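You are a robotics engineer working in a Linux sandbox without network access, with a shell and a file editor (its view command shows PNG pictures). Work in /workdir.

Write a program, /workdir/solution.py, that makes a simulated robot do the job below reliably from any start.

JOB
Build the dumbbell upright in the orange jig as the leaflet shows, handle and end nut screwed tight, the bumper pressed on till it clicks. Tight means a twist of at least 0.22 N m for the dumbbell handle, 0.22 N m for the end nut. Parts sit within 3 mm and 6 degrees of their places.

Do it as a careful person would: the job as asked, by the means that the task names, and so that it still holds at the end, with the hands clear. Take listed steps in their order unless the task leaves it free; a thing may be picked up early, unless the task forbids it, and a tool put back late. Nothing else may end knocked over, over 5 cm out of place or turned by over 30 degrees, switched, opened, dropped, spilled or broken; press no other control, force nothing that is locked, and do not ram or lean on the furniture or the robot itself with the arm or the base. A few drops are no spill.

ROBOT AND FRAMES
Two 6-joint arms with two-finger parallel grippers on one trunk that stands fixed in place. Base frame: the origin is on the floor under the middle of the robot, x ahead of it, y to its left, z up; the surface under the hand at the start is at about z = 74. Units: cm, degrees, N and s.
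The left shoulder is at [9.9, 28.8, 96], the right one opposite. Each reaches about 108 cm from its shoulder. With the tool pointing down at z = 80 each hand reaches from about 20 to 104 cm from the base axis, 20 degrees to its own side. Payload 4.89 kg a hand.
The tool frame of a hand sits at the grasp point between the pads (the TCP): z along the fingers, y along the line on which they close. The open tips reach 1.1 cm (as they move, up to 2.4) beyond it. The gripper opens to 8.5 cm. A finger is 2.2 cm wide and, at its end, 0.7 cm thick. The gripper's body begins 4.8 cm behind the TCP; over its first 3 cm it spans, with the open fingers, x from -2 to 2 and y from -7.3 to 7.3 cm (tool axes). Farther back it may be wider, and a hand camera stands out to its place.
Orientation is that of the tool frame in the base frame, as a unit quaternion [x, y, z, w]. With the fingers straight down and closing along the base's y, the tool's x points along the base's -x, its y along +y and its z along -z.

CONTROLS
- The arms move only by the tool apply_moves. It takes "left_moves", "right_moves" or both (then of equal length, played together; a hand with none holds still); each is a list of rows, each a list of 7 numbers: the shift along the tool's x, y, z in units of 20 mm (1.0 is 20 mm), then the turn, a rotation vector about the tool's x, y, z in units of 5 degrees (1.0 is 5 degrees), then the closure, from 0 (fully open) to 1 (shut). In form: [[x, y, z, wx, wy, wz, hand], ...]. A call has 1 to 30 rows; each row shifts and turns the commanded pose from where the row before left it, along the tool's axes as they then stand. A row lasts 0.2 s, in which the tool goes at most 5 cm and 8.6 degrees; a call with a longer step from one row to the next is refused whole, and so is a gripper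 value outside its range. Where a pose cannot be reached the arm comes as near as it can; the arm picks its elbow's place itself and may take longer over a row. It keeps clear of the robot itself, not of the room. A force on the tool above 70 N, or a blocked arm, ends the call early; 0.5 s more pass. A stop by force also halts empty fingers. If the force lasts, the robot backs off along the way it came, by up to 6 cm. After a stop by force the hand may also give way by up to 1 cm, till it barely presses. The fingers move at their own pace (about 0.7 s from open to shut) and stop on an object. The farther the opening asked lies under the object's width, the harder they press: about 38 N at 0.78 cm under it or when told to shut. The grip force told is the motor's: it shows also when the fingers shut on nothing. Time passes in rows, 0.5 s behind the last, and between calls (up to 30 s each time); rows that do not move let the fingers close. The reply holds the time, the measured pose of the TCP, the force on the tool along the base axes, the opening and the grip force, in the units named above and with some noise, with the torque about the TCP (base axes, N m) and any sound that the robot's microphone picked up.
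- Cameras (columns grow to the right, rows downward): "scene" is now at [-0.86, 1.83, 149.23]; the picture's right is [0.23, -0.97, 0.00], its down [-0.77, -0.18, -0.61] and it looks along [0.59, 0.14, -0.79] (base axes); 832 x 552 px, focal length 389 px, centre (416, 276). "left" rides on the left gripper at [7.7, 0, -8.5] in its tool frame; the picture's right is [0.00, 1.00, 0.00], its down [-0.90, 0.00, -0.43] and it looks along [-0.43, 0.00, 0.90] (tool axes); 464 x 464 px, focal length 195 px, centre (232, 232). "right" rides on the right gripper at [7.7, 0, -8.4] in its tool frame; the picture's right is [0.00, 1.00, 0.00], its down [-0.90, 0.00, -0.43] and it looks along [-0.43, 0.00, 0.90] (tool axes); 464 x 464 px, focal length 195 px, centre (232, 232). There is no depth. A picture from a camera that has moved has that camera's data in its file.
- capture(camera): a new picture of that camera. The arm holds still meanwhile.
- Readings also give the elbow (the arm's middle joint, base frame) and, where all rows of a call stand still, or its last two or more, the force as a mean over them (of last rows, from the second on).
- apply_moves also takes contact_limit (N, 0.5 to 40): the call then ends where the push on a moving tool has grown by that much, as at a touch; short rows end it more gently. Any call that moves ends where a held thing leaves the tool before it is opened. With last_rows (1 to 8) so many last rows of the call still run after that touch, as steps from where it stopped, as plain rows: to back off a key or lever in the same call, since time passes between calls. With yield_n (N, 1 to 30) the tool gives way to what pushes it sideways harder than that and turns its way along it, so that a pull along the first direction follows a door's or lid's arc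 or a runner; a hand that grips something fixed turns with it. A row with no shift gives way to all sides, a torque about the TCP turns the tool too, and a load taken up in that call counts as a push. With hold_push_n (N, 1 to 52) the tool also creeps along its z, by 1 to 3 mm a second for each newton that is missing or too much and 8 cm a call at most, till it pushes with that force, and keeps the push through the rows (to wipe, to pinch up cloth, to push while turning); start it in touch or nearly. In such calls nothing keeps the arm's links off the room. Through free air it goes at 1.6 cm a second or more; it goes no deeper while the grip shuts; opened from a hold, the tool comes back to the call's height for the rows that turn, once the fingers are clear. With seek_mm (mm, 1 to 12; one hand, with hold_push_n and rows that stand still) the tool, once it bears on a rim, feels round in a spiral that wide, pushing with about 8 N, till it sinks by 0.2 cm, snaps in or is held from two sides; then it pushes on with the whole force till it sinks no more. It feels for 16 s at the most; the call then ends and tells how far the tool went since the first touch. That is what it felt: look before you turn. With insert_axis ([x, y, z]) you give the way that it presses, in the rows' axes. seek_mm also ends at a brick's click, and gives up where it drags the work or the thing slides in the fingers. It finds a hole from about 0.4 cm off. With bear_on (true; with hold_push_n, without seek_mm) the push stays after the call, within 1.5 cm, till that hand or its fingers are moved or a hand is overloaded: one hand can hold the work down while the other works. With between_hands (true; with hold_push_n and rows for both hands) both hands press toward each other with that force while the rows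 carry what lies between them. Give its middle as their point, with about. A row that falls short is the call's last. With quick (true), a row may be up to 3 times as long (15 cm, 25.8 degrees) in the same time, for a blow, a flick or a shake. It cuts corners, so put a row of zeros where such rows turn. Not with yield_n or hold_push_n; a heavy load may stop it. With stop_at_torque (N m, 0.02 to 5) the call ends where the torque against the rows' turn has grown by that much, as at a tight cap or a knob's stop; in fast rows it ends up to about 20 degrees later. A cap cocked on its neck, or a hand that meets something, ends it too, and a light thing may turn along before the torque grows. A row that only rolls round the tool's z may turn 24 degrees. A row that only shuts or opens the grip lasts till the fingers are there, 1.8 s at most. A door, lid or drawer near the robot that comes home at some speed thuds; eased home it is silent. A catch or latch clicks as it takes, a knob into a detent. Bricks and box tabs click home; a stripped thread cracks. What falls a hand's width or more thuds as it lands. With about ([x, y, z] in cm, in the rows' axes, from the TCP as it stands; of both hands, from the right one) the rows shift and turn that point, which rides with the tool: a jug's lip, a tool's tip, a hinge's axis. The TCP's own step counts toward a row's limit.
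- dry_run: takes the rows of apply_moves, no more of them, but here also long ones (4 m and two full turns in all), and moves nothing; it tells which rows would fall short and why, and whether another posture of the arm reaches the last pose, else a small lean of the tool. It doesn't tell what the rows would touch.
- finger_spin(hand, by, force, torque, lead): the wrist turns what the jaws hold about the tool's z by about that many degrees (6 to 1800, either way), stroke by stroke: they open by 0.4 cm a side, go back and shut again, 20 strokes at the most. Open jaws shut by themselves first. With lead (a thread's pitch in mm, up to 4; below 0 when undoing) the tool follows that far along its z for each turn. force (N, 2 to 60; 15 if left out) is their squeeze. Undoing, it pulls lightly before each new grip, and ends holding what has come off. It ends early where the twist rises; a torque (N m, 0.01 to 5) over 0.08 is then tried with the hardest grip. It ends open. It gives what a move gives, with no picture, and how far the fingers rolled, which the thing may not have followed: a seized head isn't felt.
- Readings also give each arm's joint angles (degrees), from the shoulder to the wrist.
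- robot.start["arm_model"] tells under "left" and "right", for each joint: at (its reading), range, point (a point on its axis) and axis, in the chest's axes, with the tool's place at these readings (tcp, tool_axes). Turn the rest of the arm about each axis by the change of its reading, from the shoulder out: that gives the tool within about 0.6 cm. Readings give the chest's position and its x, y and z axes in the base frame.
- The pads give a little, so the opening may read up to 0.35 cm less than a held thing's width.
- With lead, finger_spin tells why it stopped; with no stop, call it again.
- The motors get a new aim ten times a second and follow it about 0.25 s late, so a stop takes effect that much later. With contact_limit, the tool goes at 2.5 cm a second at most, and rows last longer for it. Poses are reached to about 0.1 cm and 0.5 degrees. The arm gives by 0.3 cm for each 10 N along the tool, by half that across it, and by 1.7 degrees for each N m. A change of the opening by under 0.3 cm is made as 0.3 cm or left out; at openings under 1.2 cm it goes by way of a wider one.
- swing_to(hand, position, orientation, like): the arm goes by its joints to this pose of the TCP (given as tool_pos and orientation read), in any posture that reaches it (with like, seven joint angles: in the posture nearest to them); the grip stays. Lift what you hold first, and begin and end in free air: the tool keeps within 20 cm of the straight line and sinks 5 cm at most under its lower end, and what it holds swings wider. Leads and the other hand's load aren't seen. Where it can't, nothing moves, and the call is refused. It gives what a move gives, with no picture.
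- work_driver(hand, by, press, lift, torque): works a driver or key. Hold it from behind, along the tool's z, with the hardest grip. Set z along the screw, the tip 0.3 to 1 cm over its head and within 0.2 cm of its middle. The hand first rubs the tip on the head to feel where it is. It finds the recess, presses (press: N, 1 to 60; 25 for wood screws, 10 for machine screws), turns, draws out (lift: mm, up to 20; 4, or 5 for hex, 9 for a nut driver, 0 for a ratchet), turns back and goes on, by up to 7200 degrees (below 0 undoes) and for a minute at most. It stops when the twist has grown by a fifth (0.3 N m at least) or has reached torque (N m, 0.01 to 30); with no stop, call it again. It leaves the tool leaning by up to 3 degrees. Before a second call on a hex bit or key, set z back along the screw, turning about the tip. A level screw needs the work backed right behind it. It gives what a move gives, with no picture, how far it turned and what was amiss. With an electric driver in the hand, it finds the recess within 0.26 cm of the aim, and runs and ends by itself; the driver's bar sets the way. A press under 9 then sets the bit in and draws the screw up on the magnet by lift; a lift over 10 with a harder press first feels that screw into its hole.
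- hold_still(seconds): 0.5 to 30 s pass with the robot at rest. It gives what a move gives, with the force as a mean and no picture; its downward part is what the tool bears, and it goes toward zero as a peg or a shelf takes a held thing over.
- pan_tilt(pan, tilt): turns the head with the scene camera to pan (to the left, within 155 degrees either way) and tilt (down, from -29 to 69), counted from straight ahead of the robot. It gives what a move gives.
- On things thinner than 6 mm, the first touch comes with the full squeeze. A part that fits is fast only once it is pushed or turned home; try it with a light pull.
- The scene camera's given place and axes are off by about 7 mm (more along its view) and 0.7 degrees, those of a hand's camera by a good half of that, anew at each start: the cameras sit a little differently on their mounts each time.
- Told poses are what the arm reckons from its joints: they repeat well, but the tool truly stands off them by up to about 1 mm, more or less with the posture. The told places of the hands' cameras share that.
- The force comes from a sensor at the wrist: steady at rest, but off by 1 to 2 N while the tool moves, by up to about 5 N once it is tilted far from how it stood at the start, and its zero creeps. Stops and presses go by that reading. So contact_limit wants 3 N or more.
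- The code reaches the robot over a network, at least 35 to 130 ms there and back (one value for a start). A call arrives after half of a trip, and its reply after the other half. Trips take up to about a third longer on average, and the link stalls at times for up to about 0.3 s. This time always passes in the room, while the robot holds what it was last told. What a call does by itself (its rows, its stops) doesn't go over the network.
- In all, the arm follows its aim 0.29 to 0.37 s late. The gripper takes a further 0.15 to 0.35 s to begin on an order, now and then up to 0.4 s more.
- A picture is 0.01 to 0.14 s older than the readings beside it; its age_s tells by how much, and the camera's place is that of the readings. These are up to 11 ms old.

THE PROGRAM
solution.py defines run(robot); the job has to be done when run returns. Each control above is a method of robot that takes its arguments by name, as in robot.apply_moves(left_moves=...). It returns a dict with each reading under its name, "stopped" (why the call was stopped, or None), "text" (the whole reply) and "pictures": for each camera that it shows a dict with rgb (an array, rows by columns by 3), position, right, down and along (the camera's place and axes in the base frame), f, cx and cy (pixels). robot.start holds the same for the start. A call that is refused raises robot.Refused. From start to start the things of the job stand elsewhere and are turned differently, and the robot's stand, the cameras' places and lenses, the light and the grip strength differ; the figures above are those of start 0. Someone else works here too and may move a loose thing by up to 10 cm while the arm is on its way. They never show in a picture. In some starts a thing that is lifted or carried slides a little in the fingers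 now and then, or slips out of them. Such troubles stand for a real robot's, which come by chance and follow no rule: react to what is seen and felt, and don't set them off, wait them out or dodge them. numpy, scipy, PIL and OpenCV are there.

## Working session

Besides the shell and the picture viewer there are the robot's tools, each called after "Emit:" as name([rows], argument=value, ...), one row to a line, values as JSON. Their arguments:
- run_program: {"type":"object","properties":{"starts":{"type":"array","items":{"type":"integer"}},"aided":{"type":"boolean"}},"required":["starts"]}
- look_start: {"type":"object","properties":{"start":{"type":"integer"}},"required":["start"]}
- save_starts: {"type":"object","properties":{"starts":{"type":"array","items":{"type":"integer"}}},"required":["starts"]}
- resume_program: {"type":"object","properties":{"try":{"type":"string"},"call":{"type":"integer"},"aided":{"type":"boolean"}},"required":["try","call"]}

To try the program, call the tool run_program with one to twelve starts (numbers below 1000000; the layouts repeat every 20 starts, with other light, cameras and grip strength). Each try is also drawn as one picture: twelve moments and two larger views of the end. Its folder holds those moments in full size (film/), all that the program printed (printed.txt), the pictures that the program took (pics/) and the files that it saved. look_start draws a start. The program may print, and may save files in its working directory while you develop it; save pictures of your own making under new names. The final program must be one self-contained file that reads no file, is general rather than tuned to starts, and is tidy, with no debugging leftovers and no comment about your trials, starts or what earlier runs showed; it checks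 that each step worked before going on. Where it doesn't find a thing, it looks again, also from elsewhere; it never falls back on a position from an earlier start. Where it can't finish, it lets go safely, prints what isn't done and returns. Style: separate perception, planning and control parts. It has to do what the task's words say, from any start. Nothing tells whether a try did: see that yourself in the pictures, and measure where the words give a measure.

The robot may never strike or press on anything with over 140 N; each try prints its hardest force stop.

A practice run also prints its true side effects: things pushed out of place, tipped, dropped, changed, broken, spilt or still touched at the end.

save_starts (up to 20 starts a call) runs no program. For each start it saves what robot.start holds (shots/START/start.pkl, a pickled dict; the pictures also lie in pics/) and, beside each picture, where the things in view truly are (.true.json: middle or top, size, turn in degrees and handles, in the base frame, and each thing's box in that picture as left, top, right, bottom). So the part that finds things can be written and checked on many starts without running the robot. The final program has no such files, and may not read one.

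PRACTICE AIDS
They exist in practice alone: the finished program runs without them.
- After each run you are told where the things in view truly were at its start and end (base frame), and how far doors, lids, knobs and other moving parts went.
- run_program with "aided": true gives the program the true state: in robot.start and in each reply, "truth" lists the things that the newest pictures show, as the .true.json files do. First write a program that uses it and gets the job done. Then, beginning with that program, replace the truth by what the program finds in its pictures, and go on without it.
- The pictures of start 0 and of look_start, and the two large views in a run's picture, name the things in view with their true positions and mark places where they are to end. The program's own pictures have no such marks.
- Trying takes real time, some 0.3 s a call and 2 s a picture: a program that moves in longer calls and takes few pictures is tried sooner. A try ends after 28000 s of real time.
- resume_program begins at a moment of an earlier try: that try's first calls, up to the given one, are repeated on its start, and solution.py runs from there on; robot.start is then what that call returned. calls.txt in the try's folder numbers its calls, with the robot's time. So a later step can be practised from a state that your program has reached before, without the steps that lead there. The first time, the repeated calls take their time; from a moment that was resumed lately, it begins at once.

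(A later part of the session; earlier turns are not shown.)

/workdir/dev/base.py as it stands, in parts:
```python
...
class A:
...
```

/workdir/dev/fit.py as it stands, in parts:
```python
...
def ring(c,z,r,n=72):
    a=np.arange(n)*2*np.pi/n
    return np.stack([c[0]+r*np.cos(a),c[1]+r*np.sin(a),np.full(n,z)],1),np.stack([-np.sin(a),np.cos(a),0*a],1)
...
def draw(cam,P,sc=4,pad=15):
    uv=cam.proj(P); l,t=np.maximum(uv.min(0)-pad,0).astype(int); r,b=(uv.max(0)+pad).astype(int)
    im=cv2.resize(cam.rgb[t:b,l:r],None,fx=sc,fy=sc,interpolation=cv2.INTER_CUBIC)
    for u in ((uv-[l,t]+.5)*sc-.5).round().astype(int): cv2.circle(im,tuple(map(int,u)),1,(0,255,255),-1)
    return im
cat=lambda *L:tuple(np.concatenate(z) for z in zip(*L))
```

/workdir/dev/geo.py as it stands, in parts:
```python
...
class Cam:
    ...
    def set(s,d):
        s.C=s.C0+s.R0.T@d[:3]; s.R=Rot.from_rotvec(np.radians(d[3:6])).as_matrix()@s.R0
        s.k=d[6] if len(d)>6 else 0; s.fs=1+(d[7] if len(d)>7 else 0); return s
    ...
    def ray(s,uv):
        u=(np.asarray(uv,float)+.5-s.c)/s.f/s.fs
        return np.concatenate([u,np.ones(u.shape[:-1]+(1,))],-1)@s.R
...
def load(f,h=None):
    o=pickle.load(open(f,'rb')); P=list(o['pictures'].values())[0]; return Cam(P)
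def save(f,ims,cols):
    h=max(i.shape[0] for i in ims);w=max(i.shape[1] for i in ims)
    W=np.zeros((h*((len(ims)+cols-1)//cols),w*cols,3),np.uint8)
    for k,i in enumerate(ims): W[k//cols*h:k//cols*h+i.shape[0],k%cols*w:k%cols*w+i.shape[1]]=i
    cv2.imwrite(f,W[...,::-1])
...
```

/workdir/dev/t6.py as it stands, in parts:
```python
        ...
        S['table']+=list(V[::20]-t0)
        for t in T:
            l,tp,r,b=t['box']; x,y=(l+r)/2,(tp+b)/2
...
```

View /workdir/pics/m1.png

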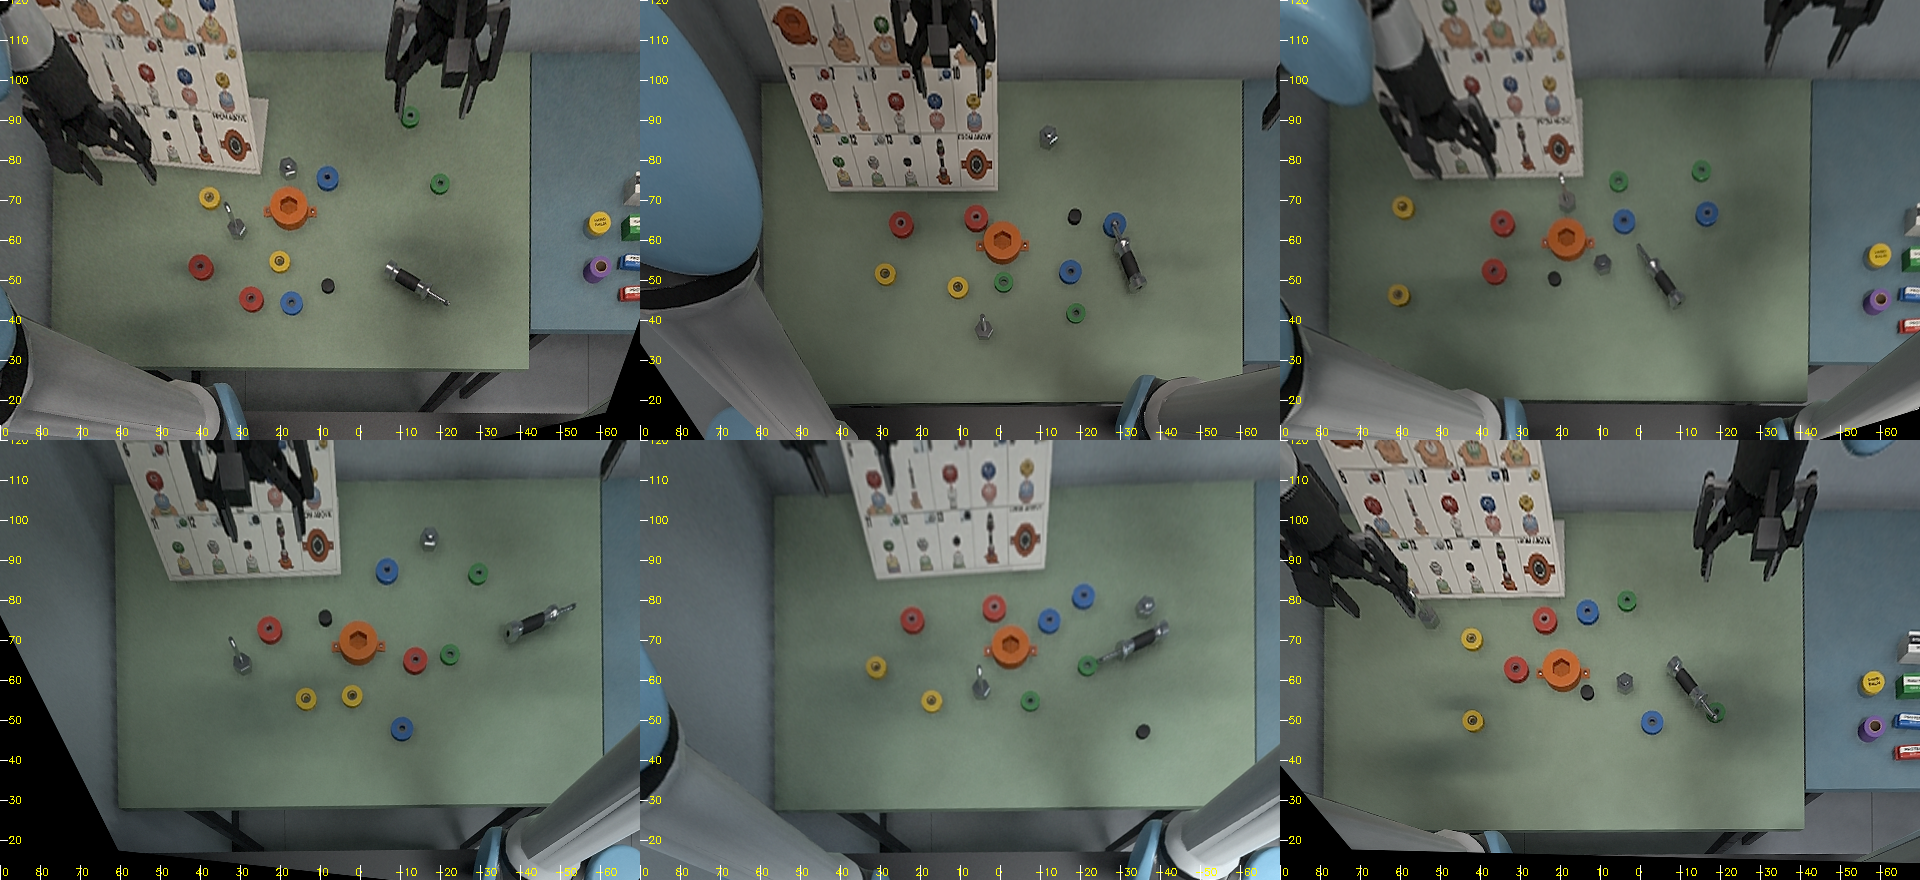

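```bash
cd /workdir/dev; sed -i "s/^        for t in T:/        for t in [t for t in T if 'box' in t]:/; s#pics/m1.png#pics/m2.png#" t6.py; rm ../pics/m1.png; python t6.py
```

```text
tableabs 60 [-0.15 -0.13 -0.11 -0.09 -0.04] [-0.22 -0.18 -0.17 -0.15 -0.12] [4.45 4.6  4.68 4.75 4.91]
table 3850 [-0.04 -0.01 -0.    0.01  0.76] [-0.42 -0.01  0.    0.01  0.15] [-0.49 -0.07  0.01  0.07  0.17]
green weight disc 168 [-0.56 -0.51 -0.47 -0.42 -0.1 ] [-0.41 -0.36 -0.34 -0.29 -0.04] [-0.72 -0.41 -0.33 -0.25  0.14]
yellow weight disc 156 [0.27 0.31 0.32 0.33 0.34] [-1.07 -0.99 -0.9  -0.8  -0.39] [-0.4  -0.19 -0.09  0.03  0.28]
blue weight disc 172 [-0.46 -0.43 -0.4  -0.33 -0.09] [0.48 0.6  0.64 0.66 0.68] [-0.54 -0.32 -0.26 -0.19  0.03]
red weight disc 154 [0.7  1.05 1.09 1.12 1.17] [-0.02  0.02  0.03  0.04  0.11] [-0.85 -0.62 -0.52 -0.4  -0.13]
end nut 36 [0.04 0.07 0.08 0.1  0.13] [0.15 0.18 0.19 0.21 0.21] [-0.64 -0.42 -0.21 -0.06  0.82]
end bumper 45 [0.09 0.1  0.11 0.12 0.14] [0.15 0.16 0.17 0.18 0.19] [-1.28 -0.93 -0.83 -0.8  -0.7 ]
leaflet 18 [0.13 0.14 0.14 0.14 0.14] [0.1  0.11 0.11 0.11 0.12] [0.31 0.33 0.35 0.37 0.44]
```

View /workdir/pics/m2.png

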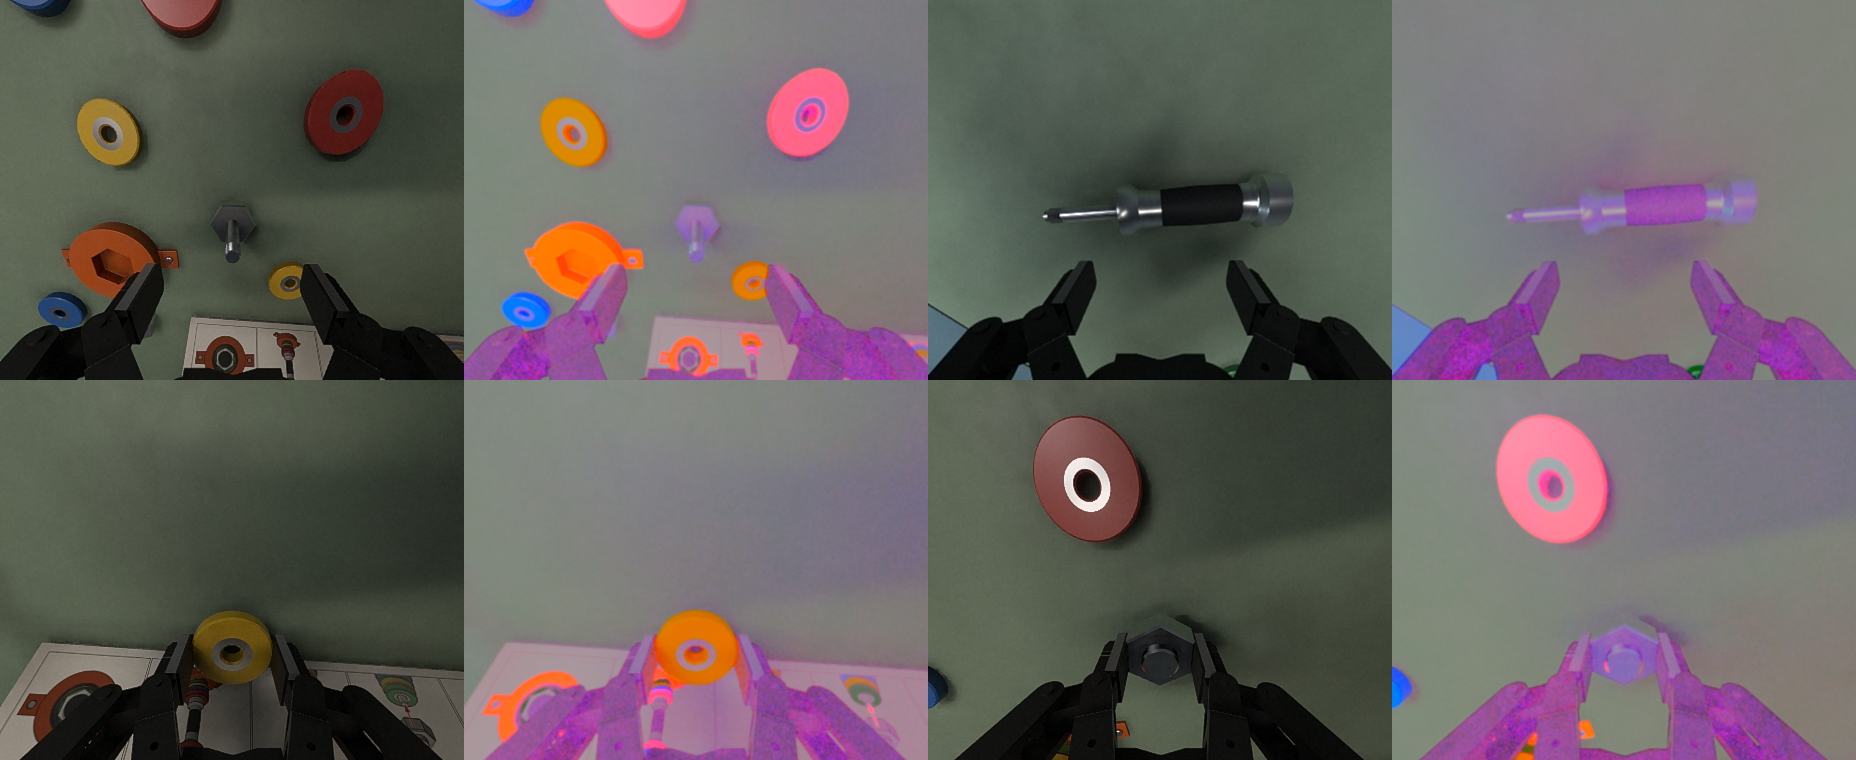

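```bash
cd /workdir; ls . dev runs; cat dev/base.py | head -60; python - <<'EOF'
import pickle
d=pickle.load(open('shots/0/start.pkl','rb'))
import numpy as np
for h in ('left','right'):
    m=d['arm_model'][h]; P=np.array(m['point']);A=np.array(m['axis']);t=np.array(m['tcp'])
    print(h,'off',(P[1]-P[0])@A[1],(P[3]-P[0])@A[1],(P[4]-P[0])@A[1],(P[5]-P[0])@A[1],(P[6]-P[0])@A[1])
    pl=lambda v:np.linalg.norm(v-(v@A[1])*A[1])
    print(pl(P[3]-P[1]),pl(P[4]-P[3]),(P[6]-P[5])@A[5],pl(P[5]-P[4]),(t-P[5])@np.array(m['tool_axes'][2]))
EOF
```

```text
.:
dev
pics
runs
shots
solution.py
start0

dev:
base.py
cal0.pkl
fit.py
geo.py
mont.py
t1.py
t2.py
t3.py
t4.py
t5.py
t6.py

runs:
002_start1
003_start0
004_start0
005_start0
006_start0
007_start0
008_start0
009_start0
010_start0
011_start0
012_start0
013_start0
014_start0
014_start1
014_start2
014_start3
import numpy as np, cv2, pickle
from scipy.spatial.transform import Rotation as Rot
np.set_printoptions(suppress=True,precision=2,linewidth=200)
DOWN=np.diag([-1.,1,-1])
def Rz(a): return Rot.from_euler('z',a,degrees=True).as_matrix()
def Ry(a): return Rot.from_euler('y',a,degrees=True).as_matrix()
def Rx(a): return Rot.from_euler('x',a,degrees=True).as_matrix()
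def Y(a): return Rz(a)@DOWN
class A:
    def __init__(s,robot,h,g=0.):
        s.r=robot; s.h=h; s.g=g; s.up(robot.start); s.sync()
    def sync(s): s.cp=s.p.copy(); s.cR=s.R.copy()
    def up(s,o):
        s.o=o; s.p=np.array(o[s.h+'_tool_pos'],float); s.R=Rot.from_quat(o[s.h+'_orientation']).as_matrix()
        s.f=np.array(o[s.h+'_force']); s.t=np.array(o[s.h+'_ft_torque']); s.w=o[s.h+'_opening']; return o
    def rows(s,p,R,step=4.,rs=8.):
        p=np.array(p,float); d=p-s.cp; rv=Rot.from_matrix(s.cR.T@R).as_rotvec()
        n=int(max(1,np.ceil(np.linalg.norm(d)/step),np.ceil(np.degrees(np.linalg.norm(rv))/rs)))
        out=[];C=s.cR
        for i in range(n):
            out.append([*(C.T@d/n/2),*(np.degrees(rv)/n/5),s.g]); C=C@Rot.from_rotvec(rv/n).as_matrix()
        return [[float(v) for v in r] for r in out]
    def do(s,rows,**k):
        return s.up(s.r.apply_moves(**{s.h+'_moves':rows},**k))
    def still(s,n=2,**k): return s.do([[0,0,0,0,0,0,s.g]]*n,**k)
    def go(s,p,R=None,step=4.,rs=8.,settle=0,**k):
        R=getattr(s,'aim',s.cR) if R is None else R; s.aim=R
        rows=s.rows(p,R,step,rs)+[[0,0,0,0,0,0,s.g]]*settle
        s.cp=np.array(p,float); s.cR=R
        for i in range(0,len(rows),30):
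            o=s.do(rows[i:i+30],**k)
            if o['stopped']: print('STOP',o['stopped'][:90]); s.cp=s.p.copy(); break
        e=Rot.from_matrix(s.cR.T@s.R).as_rotvec(); d=s.p-s.cp
        if np.linalg.norm(d)>.3: print('SHORT',s.cp,s.p,o[s.h+'_joint angles']); extra(o); s.sync()
        elif settle: s.cp=s.cp+.5*d; s.cR=s.cR@Rot.from_rotvec(.5*e).as_matrix()
        return o
    def grip(s,g):
        s.g=g; return s.do([[0,0,0,0,0,0,g]])
    def width(s,w): return s.grip(float(np.clip(1-w/8.5,0,1)))
    def pic(s,name=None):
        o=s.r.capture(camera=s.h); o["tool"]=(s.p,s.R,s.w)
        if name: pickle.dump(o,open(name+'.pkl','wb'))
        return o
def thing(o,name,near=None):
    T=o['truth']
    if isinstance(T,dict): T=T.get('things',T)
    T=[t for t in T if name in t['name']]
    if near is not None: T.sort(key=lambda t:np.hypot(t['centre'][0]-near[0],t['centre'][1]-near[1]))
    return T[0] if T else None
def reach(w): return 1.07+5.715*(np.sqrt(1-(-.093+w/11.43)**2)-.759)
def st(a,tag=''):
    print(tag,a.p,np.round(np.degrees(Rot.from_matrix(a.R@DOWN.T).as_rotvec()),2),'f',a.f,'t',a.t,'w',a.w,a.o[a.h+'_finger_force'],a.o['clock']); extra(a.o)
def extra(o):
    L=[l for l in o['text'].split('\n') if not l.startswith(('left_','right_','chest','head pan','clock','left joints','right joints','taken'))]
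    if L: print('   >>',L)
def find(a,name,near,z,yaw=0):
    for i in range(4):
        a.go([near[0],near[1],z],Y(yaw),settle=1); t=thing(a.pic(),name,near)
        if np.hypot(*(np.array(t['centre'][:2])-near[:2]))<.12: return t
        near=np.array(t['centre'][:2])
left off -13.796548 -0.7040279999999967 -0.6990639999999999 -13.403641999999996 -13.407646000000002
42.50419956430717 39.20165398752665 9.998617 0.006339675754254674 24.204518999999998
right off 13.800559000000002 0.6994570000000007 0.698177000000001 13.393813000000005 13.390600000000004
42.502289593188046 39.199399209191796 -10.001332000000001 0.0025491319090178693 24.197487999999996
```

```bash
cd /workdir/dev; cat > t7.py <<'EOF'
from fit import *
from PIL import Image
np.set_printoptions(suppress=True,precision=2,linewidth=150)
D=pickle.load(open('cal0.pkl','rb'))
g=lambda im:(255*(im/255)**.6).astype(np.uint8)
ims=[]
c=[51.9,-12.1]
for n in ('s0','s1'):
    cam=load(f'../runs/009_start0/{n}.pkl').set(D['l'])
    ims.append(g(draw(cam,cat(ring(c,85.65,1.85,12),ring(c,91.45,.42,6),ring(c,74,1.95,12),ring(c,76.75,1.35,12),ring(c,82.45,1.35,12))[0],4 if n=='s1' else 6)))
cam=load('../runs/008_start0/h_g4.pkl').set(D['r'])
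ims.append(g(draw(cam,cat(*[ring(c,74+z,r,8) for z,r in ((0,1.95),(2.75,1.35),(8.45,1.35),(11.65,1.85))])[0],2.4,25)))
for f in ('009_start0/s4','007_start0/held_head2','012_start0/tower'):
    cam=load(f'../runs/{f}.pkl'); ims.append(g(cv2.resize(cam.rgb[160:380,132:332],None,fx=2.4,fy=2.4,interpolation=cv2.INTER_CUBIC)))
save('../pics/m1.png',ims,3)
def ld(p):
    P=json.load(open(p+'.json'));P['rgb']=np.array(Image.open(p+'.png').convert('RGB'));return Cam(P).set(D['l'])
def tri(obs):
    A=0;b=0
    for n,(x,y) in obs:
        c=ld('../runs/003_start0/pics/'+n+'_left'); r=c.ray([464-x/1.4-.5,380-y/1.4-.5]); r/=np.linalg.norm(r); M=np.eye(3)-np.outer(r,r); A=A+M; b=b+M@c.C
    return np.linalg.solve(A,b)
print('top left',tri([('005',(230,84)),('008',(788-649,84)),('010',(1347-1298,83))]))
print('top right',tri([('005',(644,88)),('008',(1192-649,86)),('010',(1739-1298,85))]))
print('foot left',tri([('005',(204,367)),('008',(753-649,368)),('010',(1304-1298,367)),('017',(195,816-532))]))
print('foot right',tri([('008',(1200-649,414)),('010',(1733-1298,411)),('012',(1745-1298,850-532))]))
EOF
python t7.py
```

```text
top left [ 95.88  66.61 100.24]
top right [ 92.33  24.69 100.25]
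foot left [81.12 68.11 74.22]
foot right [77.24 26.24 74.34]
```

View /workdir/pics/m1.png

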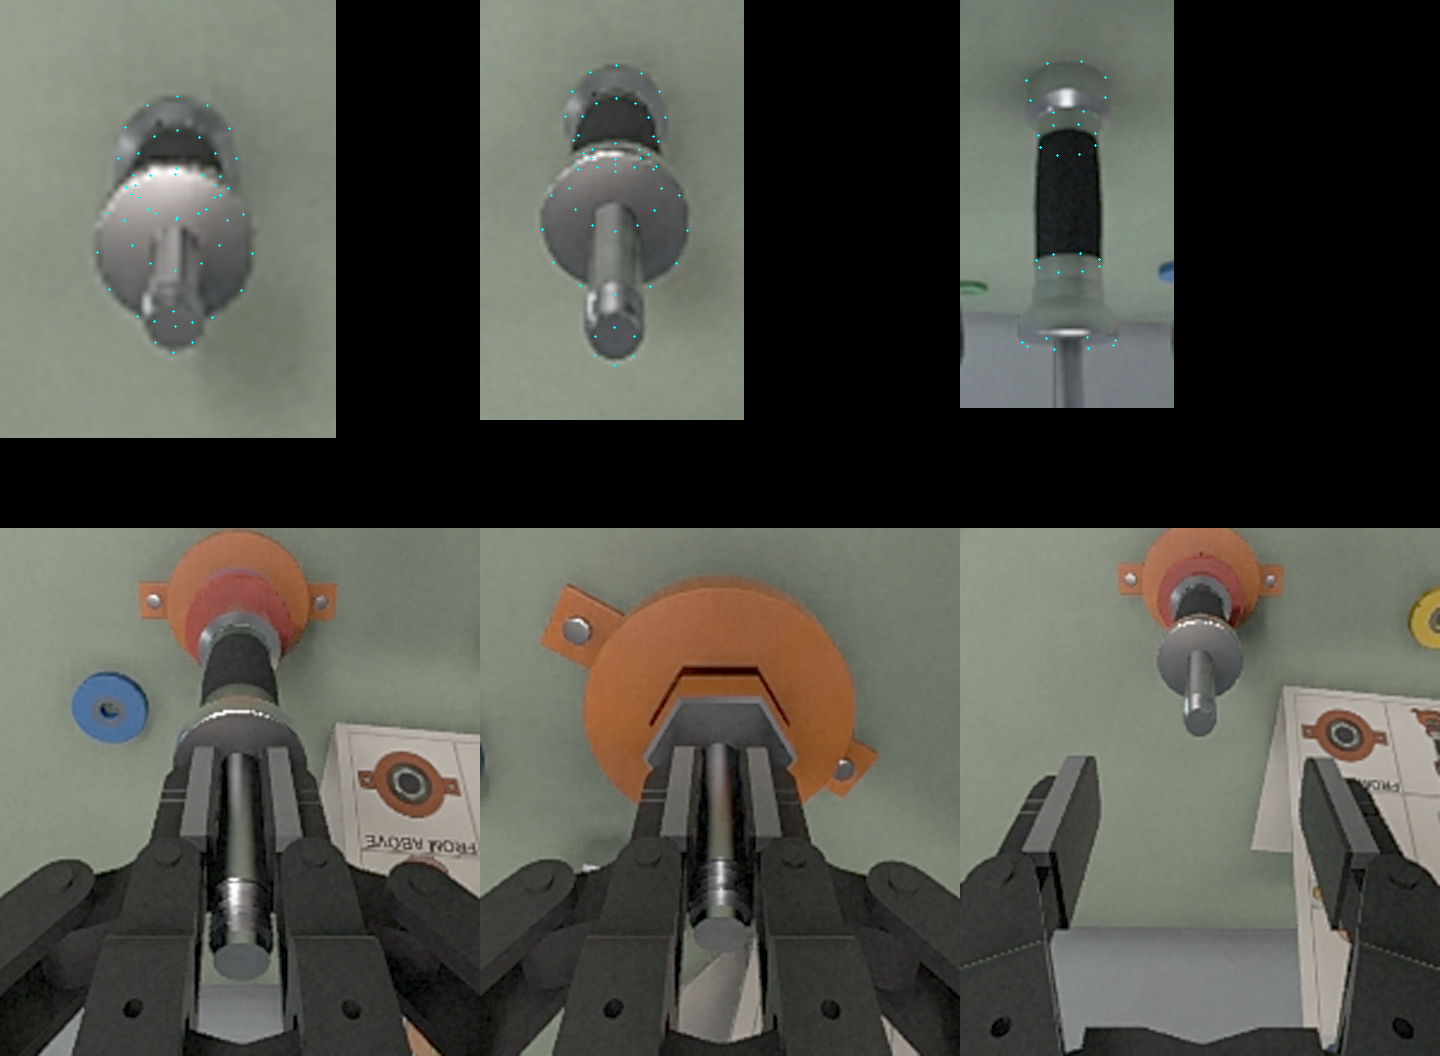

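```bash
cd /workdir; ls; ls dev runs; cat dev/base.py; cat dev/geo.py
```

```text
dev
pics
runs
shots
solution.py
start0
dev:
base.py
cal0.pkl
fit.py
geo.py
mont.py
t1.py
t2.py
t3.py
t4.py
t5.py
t6.py
t7.py

runs:
002_start1
003_start0
004_start0
005_start0
006_start0
007_start0
008_start0
009_start0
010_start0
011_start0
012_start0
013_start0
014_start0
014_start1
014_start2
014_start3
import numpy as np, cv2, pickle
from scipy.spatial.transform import Rotation as Rot
np.set_printoptions(suppress=True,precision=2,linewidth=200)
DOWN=np.diag([-1.,1,-1])
def Rz(a): return Rot.from_euler('z',a,degrees=True).as_matrix()
def Ry(a): return Rot.from_euler('y',a,degrees=True).as_matrix()
def Rx(a): return Rot.from_euler('x',a,degrees=True).as_matrix()
def Y(a): return Rz(a)@DOWN
class A:
    def __init__(s,robot,h,g=0.):
        s.r=robot; s.h=h; s.g=g; s.up(robot.start); s.sync()
    def sync(s): s.cp=s.p.copy(); s.cR=s.R.copy()
    def up(s,o):
        s.o=o; s.p=np.array(o[s.h+'_tool_pos'],float); s.R=Rot.from_quat(o[s.h+'_orientation']).as_matrix()
        s.f=np.array(o[s.h+'_force']); s.t=np.array(o[s.h+'_ft_torque']); s.w=o[s.h+'_opening']; return o
    def rows(s,p,R,step=4.,rs=8.):
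        p=np.array(p,float); d=p-s.cp; rv=Rot.from_matrix(s.cR.T@R).as_rotvec()
        n=int(max(1,np.ceil(np.linalg.norm(d)/step),np.ceil(np.degrees(np.linalg.norm(rv))/rs)))
        out=[];C=s.cR
        for i in range(n):
            out.append([*(C.T@d/n/2),*(np.degrees(rv)/n/5),s.g]); C=C@Rot.from_rotvec(rv/n).as_matrix()
        return [[float(v) for v in r] for r in out]
    def do(s,rows,**k):
        return s.up(s.r.apply_moves(**{s.h+'_moves':rows},**k))
    def still(s,n=2,**k): return s.do([[0,0,0,0,0,0,s.g]]*n,**k)
    def go(s,p,R=None,step=4.,rs=8.,settle=0,**k):
        R=getattr(s,'aim',s.cR) if R is None else R; s.aim=R
        rows=s.rows(p,R,step,rs)+[[0,0,0,0,0,0,s.g]]*settle
        s.cp=np.array(p,float); s.cR=R
        for i in range(0,len(rows),30):
            o=s.do(rows[i:i+30],**k)
            if o['stopped']: print('STOP',o['stopped'][:90]); s.cp=s.p.copy(); break
        e=Rot.from_matrix(s.cR.T@s.R).as_rotvec(); d=s.p-s.cp
        if np.linalg.norm(d)>.3: print('SHORT',s.cp,s.p,o[s.h+'_joint angles']); extra(o); s.sync()
        elif settle: s.cp=s.cp+.5*d; s.cR=s.cR@Rot.from_rotvec(.5*e).as_matrix()
        return o
    def grip(s,g):
        s.g=g; return s.do([[0,0,0,0,0,0,g]])
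    def width(s,w): return s.grip(float(np.clip(1-w/8.5,0,1)))
    def pic(s,name=None):
        o=s.r.capture(camera=s.h); o["tool"]=(s.p,s.R,s.w)
        if name: pickle.dump(o,open(name+'.pkl','wb'))
        return o
def thing(o,name,near=None):
    T=o['truth']
    if isinstance(T,dict): T=T.get('things',T)
    T=[t for t in T if name in t['name']]
    if near is not None: T.sort(key=lambda t:np.hypot(t['centre'][0]-near[0],t['centre'][1]-near[1]))
    return T[0] if T else None
def reach(w): return 1.07+5.715*(np.sqrt(1-(-.093+w/11.43)**2)-.759)
def st(a,tag=''):
    print(tag,a.p,np.round(np.degrees(Rot.from_matrix(a.R@DOWN.T).as_rotvec()),2),'f',a.f,'t',a.t,'w',a.w,a.o[a.h+'_finger_force'],a.o['clock']); extra(a.o)
def extra(o):
    L=[l for l in o['text'].split('\n') if not l.startswith(('left_','right_','chest','head pan','clock','left joints','right joints','taken'))]
    if L: print('   >>',L)
def find(a,name,near,z,yaw=0):
    for i in range(4):
        a.go([near[0],near[1],z],Y(yaw),settle=1); t=thing(a.pic(),name,near)
        if np.hypot(*(np.array(t['centre'][:2])-near[:2]))<.12: return t
        near=np.array(t['centre'][:2])
import numpy as np, cv2, pickle, json
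from scipy.spatial.transform import Rotation as Rot
from scipy.optimize import least_squares
from scipy.ndimage import map_coordinates, gaussian_filter
class Cam:
    def __init__(s,P,d=None):
        s.P=P; s.rgb=np.asarray(P['rgb']); s.C0=np.array(P['position'],float)
        U,_,V=np.linalg.svd(np.array([P['right'],P['down'],P['along']],float)); s.R0=U@V
        s.f=P['f']; s.c=np.array([P['cx'],P['cy']]); s.set(np.zeros(6) if d is None else d)
    def set(s,d):
        s.C=s.C0+s.R0.T@d[:3]; s.R=Rot.from_rotvec(np.radians(d[3:6])).as_matrix()@s.R0
        s.k=d[6] if len(d)>6 else 0; s.fs=1+(d[7] if len(d)>7 else 0); return s
    def proj(s,X):
        q=(np.asarray(X,float)-s.C)@s.R.T; u=q[...,:2]/q[...,2:]
        u=u*(1+s.k*(u**2).sum(-1,keepdims=True))
        return u*s.f*s.fs+s.c-0.5
    def ray(s,uv):
        u=(np.asarray(uv,float)+.5-s.c)/s.f/s.fs
        return np.concatenate([u,np.ones(u.shape[:-1]+(1,))],-1)@s.R
    def plane(s,uv,z):
        r=s.ray(uv); return s.C+r*((z-s.C[2])/r[...,2:])
def ortho(cam,c,z,half,res=0.02,yaw=0):
    n=int(2*half[0]/res);m=int(2*half[1]/res)
    a,b=np.meshgrid((np.arange(n)-n/2+.5)*res,-(np.arange(m)-m/2+.5)*res)
    ca,sa=np.cos(np.radians(yaw)),np.sin(np.radians(yaw))
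    X=np.stack([c[0]+a*ca-b*sa,c[1]+a*sa+b*ca,np.full_like(a,z)],-1)
    uv=cam.proj(X).astype(np.float32)
    return cv2.remap(cam.rgb,uv[...,0],uv[...,1],cv2.INTER_CUBIC)
def load(f,h=None):
    o=pickle.load(open(f,'rb')); P=list(o['pictures'].values())[0]; return Cam(P)
def save(f,ims,cols):
    h=max(i.shape[0] for i in ims);w=max(i.shape[1] for i in ims)
    W=np.zeros((h*((len(ims)+cols-1)//cols),w*cols,3),np.uint8)
    for k,i in enumerate(ims): W[k//cols*h:k//cols*h+i.shape[0],k%cols*w:k%cols*w+i.shape[1]]=i
    cv2.imwrite(f,W[...,::-1])
def grid(im,res,step=1.):
    im=im.copy();h,w=im.shape[:2]
    for k in range(-20,21):
        x=int(round(w/2+k*step/res));y=int(round(h/2+k*step/res))
        c=(255,255,0) if k==0 else (0,255,255)
        if 0<=x<w: im[::6,x]=c
        if 0<=y<h: im[y,::6]=c
    return im
```

```bash
cd /workdir; cat dev/fit.py; cat dev/mont.py; cat shots/0/pics/*scene*.true.json | head -c 5000; ls shots/0/pics; nproc; free -g
```

```text
from geo import *
def ring(c,z,r,n=72):
    a=np.arange(n)*2*np.pi/n
    return np.stack([c[0]+r*np.cos(a),c[1]+r*np.sin(a),np.full(n,z)],1),np.stack([-np.sin(a),np.cos(a),0*a],1)
def hexagon(c,z,af,yaw,m=7):
    P=[];T=[]
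    for k in range(6):
        a=np.radians(yaw+60*k); n=np.array([np.cos(a),np.sin(a),0]); t=np.array([-n[1],n[0],0])
        for u in np.linspace(-.75,.75,m)*af/2/np.sqrt(3):
            P.append(np.array([c[0],c[1],z])+n*af/2+t*u);T.append(t)
    return np.array(P),np.array(T)
def edges(cam,P,T,rng):
    uv=cam.proj(P); t=cam.proj(P+.01*T)-uv; t/=np.linalg.norm(t,axis=1,keepdims=True); n=np.stack([t[:,1],-t[:,0]],1)
    s=np.arange(-rng-2,rng+2.01,.25)
    if not hasattr(cam,'F'): cam.F=cam.rgb.astype(np.float32)
    pr=0
    for o in (-1.5,-.75,0,.75,1.5):
        Q=(uv[:,None]+n[:,None]*s[None,:,None]+o*t[:,None]).astype(np.float32)
        pr=pr+cv2.remap(cam.F,Q[...,0],Q[...,1],cv2.INTER_CUBIC)/5
    g=np.linalg.norm(gaussian_filter(pr,(0,2.5,0),order=(0,1,0)),axis=2)*4
    G=g[:,8:-8]; k=G.argmax(1)+8; i=np.arange(len(k))
    a,b,c=g[i,k-1],g[i,k],g[i,k+1]; ok=(b>=a)&(b>=c)&(b>2.5)&(uv>3).all(1)&(uv<460).all(1)
    off=s[k]+.25*np.clip(.5*(a-c)/np.minimum(a-2*b+c,-1e-6),-1,1)
    return uv+n*off[:,None],n,ok
def fit(cams,model,x0,rngs=(8,5,3,2,1.5),prior=None,verbose=False):
    x=np.array(x0,float)
    for r in rngs:
        M=[edges(c,*model(x,k),r) for k,c in enumerate(cams)]
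        def res(x):
            o=[]
            for k,(c,(e,n,ok)) in enumerate(zip(cams,M)):
                P=model(x,k)[0]; o.append(((c.proj(P)-e)*n).sum(1)[ok])
            if prior: o.append(prior(x))
            return np.concatenate(o)
        S=least_squares(res,x,loss='cauchy',f_scale=max(.25,r/5)); x=S.x
    if verbose: print('med',np.median(abs(S.fun)).round(3),len(S.fun),'sd',(np.sqrt(np.diag(np.linalg.pinv(S.jac.T@S.jac)))*.2).round(3))
    return x
def draw(cam,P,sc=4,pad=15):
    uv=cam.proj(P); l,t=np.maximum(uv.min(0)-pad,0).astype(int); r,b=(uv.max(0)+pad).astype(int)
    im=cv2.resize(cam.rgb[t:b,l:r],None,fx=sc,fy=sc,interpolation=cv2.INTER_CUBIC)
    for u in ((uv-[l,t]+.5)*sc-.5).round().astype(int): cv2.circle(im,tuple(map(int,u)),1,(0,255,255),-1)
    return im
cat=lambda *L:tuple(np.concatenate(z) for z in zip(*L))
import sys
from PIL import Image, ImageDraw
# usage: mont.py out cols scale [crop l,t,r,b | -] rot files...
out,cols,sc,crop,rot=sys.argv[1],int(sys.argv[2]),float(sys.argv[3]),sys.argv[4],int(sys.argv[5]); fs=sys.argv[6:]
ims=[]
for f in fs:
    im=Image.open(f).convert('RGB')
    if crop!='-': im=im.crop(tuple(map(int,crop.split(','))))
    im=im.resize((int(im.width*sc),int(im.height*sc)),Image.LANCZOS).rotate(rot)
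    ImageDraw.Draw(im).text((3,3),'/'.join(f.split('/')[-3::2]),fill=(255,255,0)); ims.append(im)
w=max(i.width for i in ims);h=max(i.height for i in ims)
W=Image.new('RGB',(w*cols,h*((len(ims)+cols-1)//cols)))
for k,im in enumerate(ims): W.paste(im,((k%cols)*w,(k//cols)*h))
W.save(out)
{"time_s": 0.0, "things": [{"name": "studded head", "centre": [62.7, 31.7, 77.8], "size": [4.0, 4.6, 7.6], "yaw": 178.0, "tilt": 0, "foot_top_z": [74.0, 81.6], "box": [356, 223, 373, 252]}, {"name": "green weight disc", "centre": [91.4, -11.0, 74.5], "size": [4.7, 4.7, 1.0], "yaw": 171.0, "tilt": 0, "foot_top_z": [74.0, 75.0], "box": [529, 192, 546, 205]}, {"name": "yellow weight disc", "centre": [70.6, 38.7, 74.5], "size": [5.1, 5.1, 1.1], "yaw": 90.0, "tilt": 0, "foot_top_z": [74.0, 75.1], "box": [340, 212, 359, 227]}, {"name": "blue weight disc", "centre": [44.5, 18.1, 74.6], "size": [5.5, 5.5, 1.2], "yaw": 34.0, "tilt": 0, "foot_top_z": [74.0, 75.2], "box": [384, 301, 408, 324]}, {"name": "red weight disc", "centre": [45.3, 28.1, 74.7], "size": [5.9, 5.9, 1.4], "yaw": -100.0, "tilt": 0, "foot_top_z": [74.0, 75.4], "box": [342, 289, 369, 313]}, {"name": "red weight disc", "centre": [53.3, 40.7, 74.7], "size": [5.9, 5.9, 1.4], "yaw": 162.0, "tilt": 0, "foot_top_z": [74.0, 75.4], "box": [305, 254, 330, 276]}, {"name": "blue weight disc", "centre": [75.7, 9.4, 74.6], "size": [5.5, 5.5, 1.2], "yaw": -131.0, "tilt": 0, "foot_top_z": [74.0, 75.2], "box": [448, 215, 468, 232]}, {"name": "yellow weight disc", "centre": [54.8, 21.1, 74.5], "size": [5.1, 5.1, 1.1], "yaw": 140.0, "tilt": 0, "foot_top_z": [74.0, 75.1], "box": [385, 266, 406, 285]}, {"name": "green weight disc", "centre": [74.6, -18.5, 74.5], "size": [4.7, 4.7, 1.0], "yaw": -112.0, "tilt": 0, "foot_top_z": [74.0, 75.0], "box": [554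, 237, 574, 253]}, {"name": "dumbbell handle", "centre": [48.0, -13.0, 75.9], "size": [3.9, 3.9, 17.5], "yaw": -124.0, "tilt": 90, "foot_top_z": [74.0, 77.9], "box": [500, 294, 576, 351]}, {"name": "end nut", "centre": [77.8, 19.2, 75.2], "size": [4.0, 4.6, 2.4], "yaw": 140.0, "tilt": 0, "foot_top_z": [74.0, 76.4], "box": [416, 205, 433, 219]}, {"name": "end bumper", "centre": [48.9, 9.1, 74.6], "size": [3.3, 3.3, 1.2], "yaw": 69.0, "tilt": 0, "foot_top_z": [74.0, 75.2], "box": [432, 297, 446, 312]}, {"name": "leaflet", "centre": [88.4, 46.3, 87.3], "size": [42.0, 19.3, 26.5], "yaw": -95.0, "tilt": 0, "foot_top_z": [74.0, 100.5], "box": [268, 69, 421, 212]}]}000_left.json
000_left.png
000_left.true.json
000_right.json
000_right.png
000_right.true.json
000_scene.json
000_scene.png
000_scene.true.json
2
               total        used        free      shared  buff/cache   available
Mem:               3           0           3           0           0           3
Swap:              0           0           0
```

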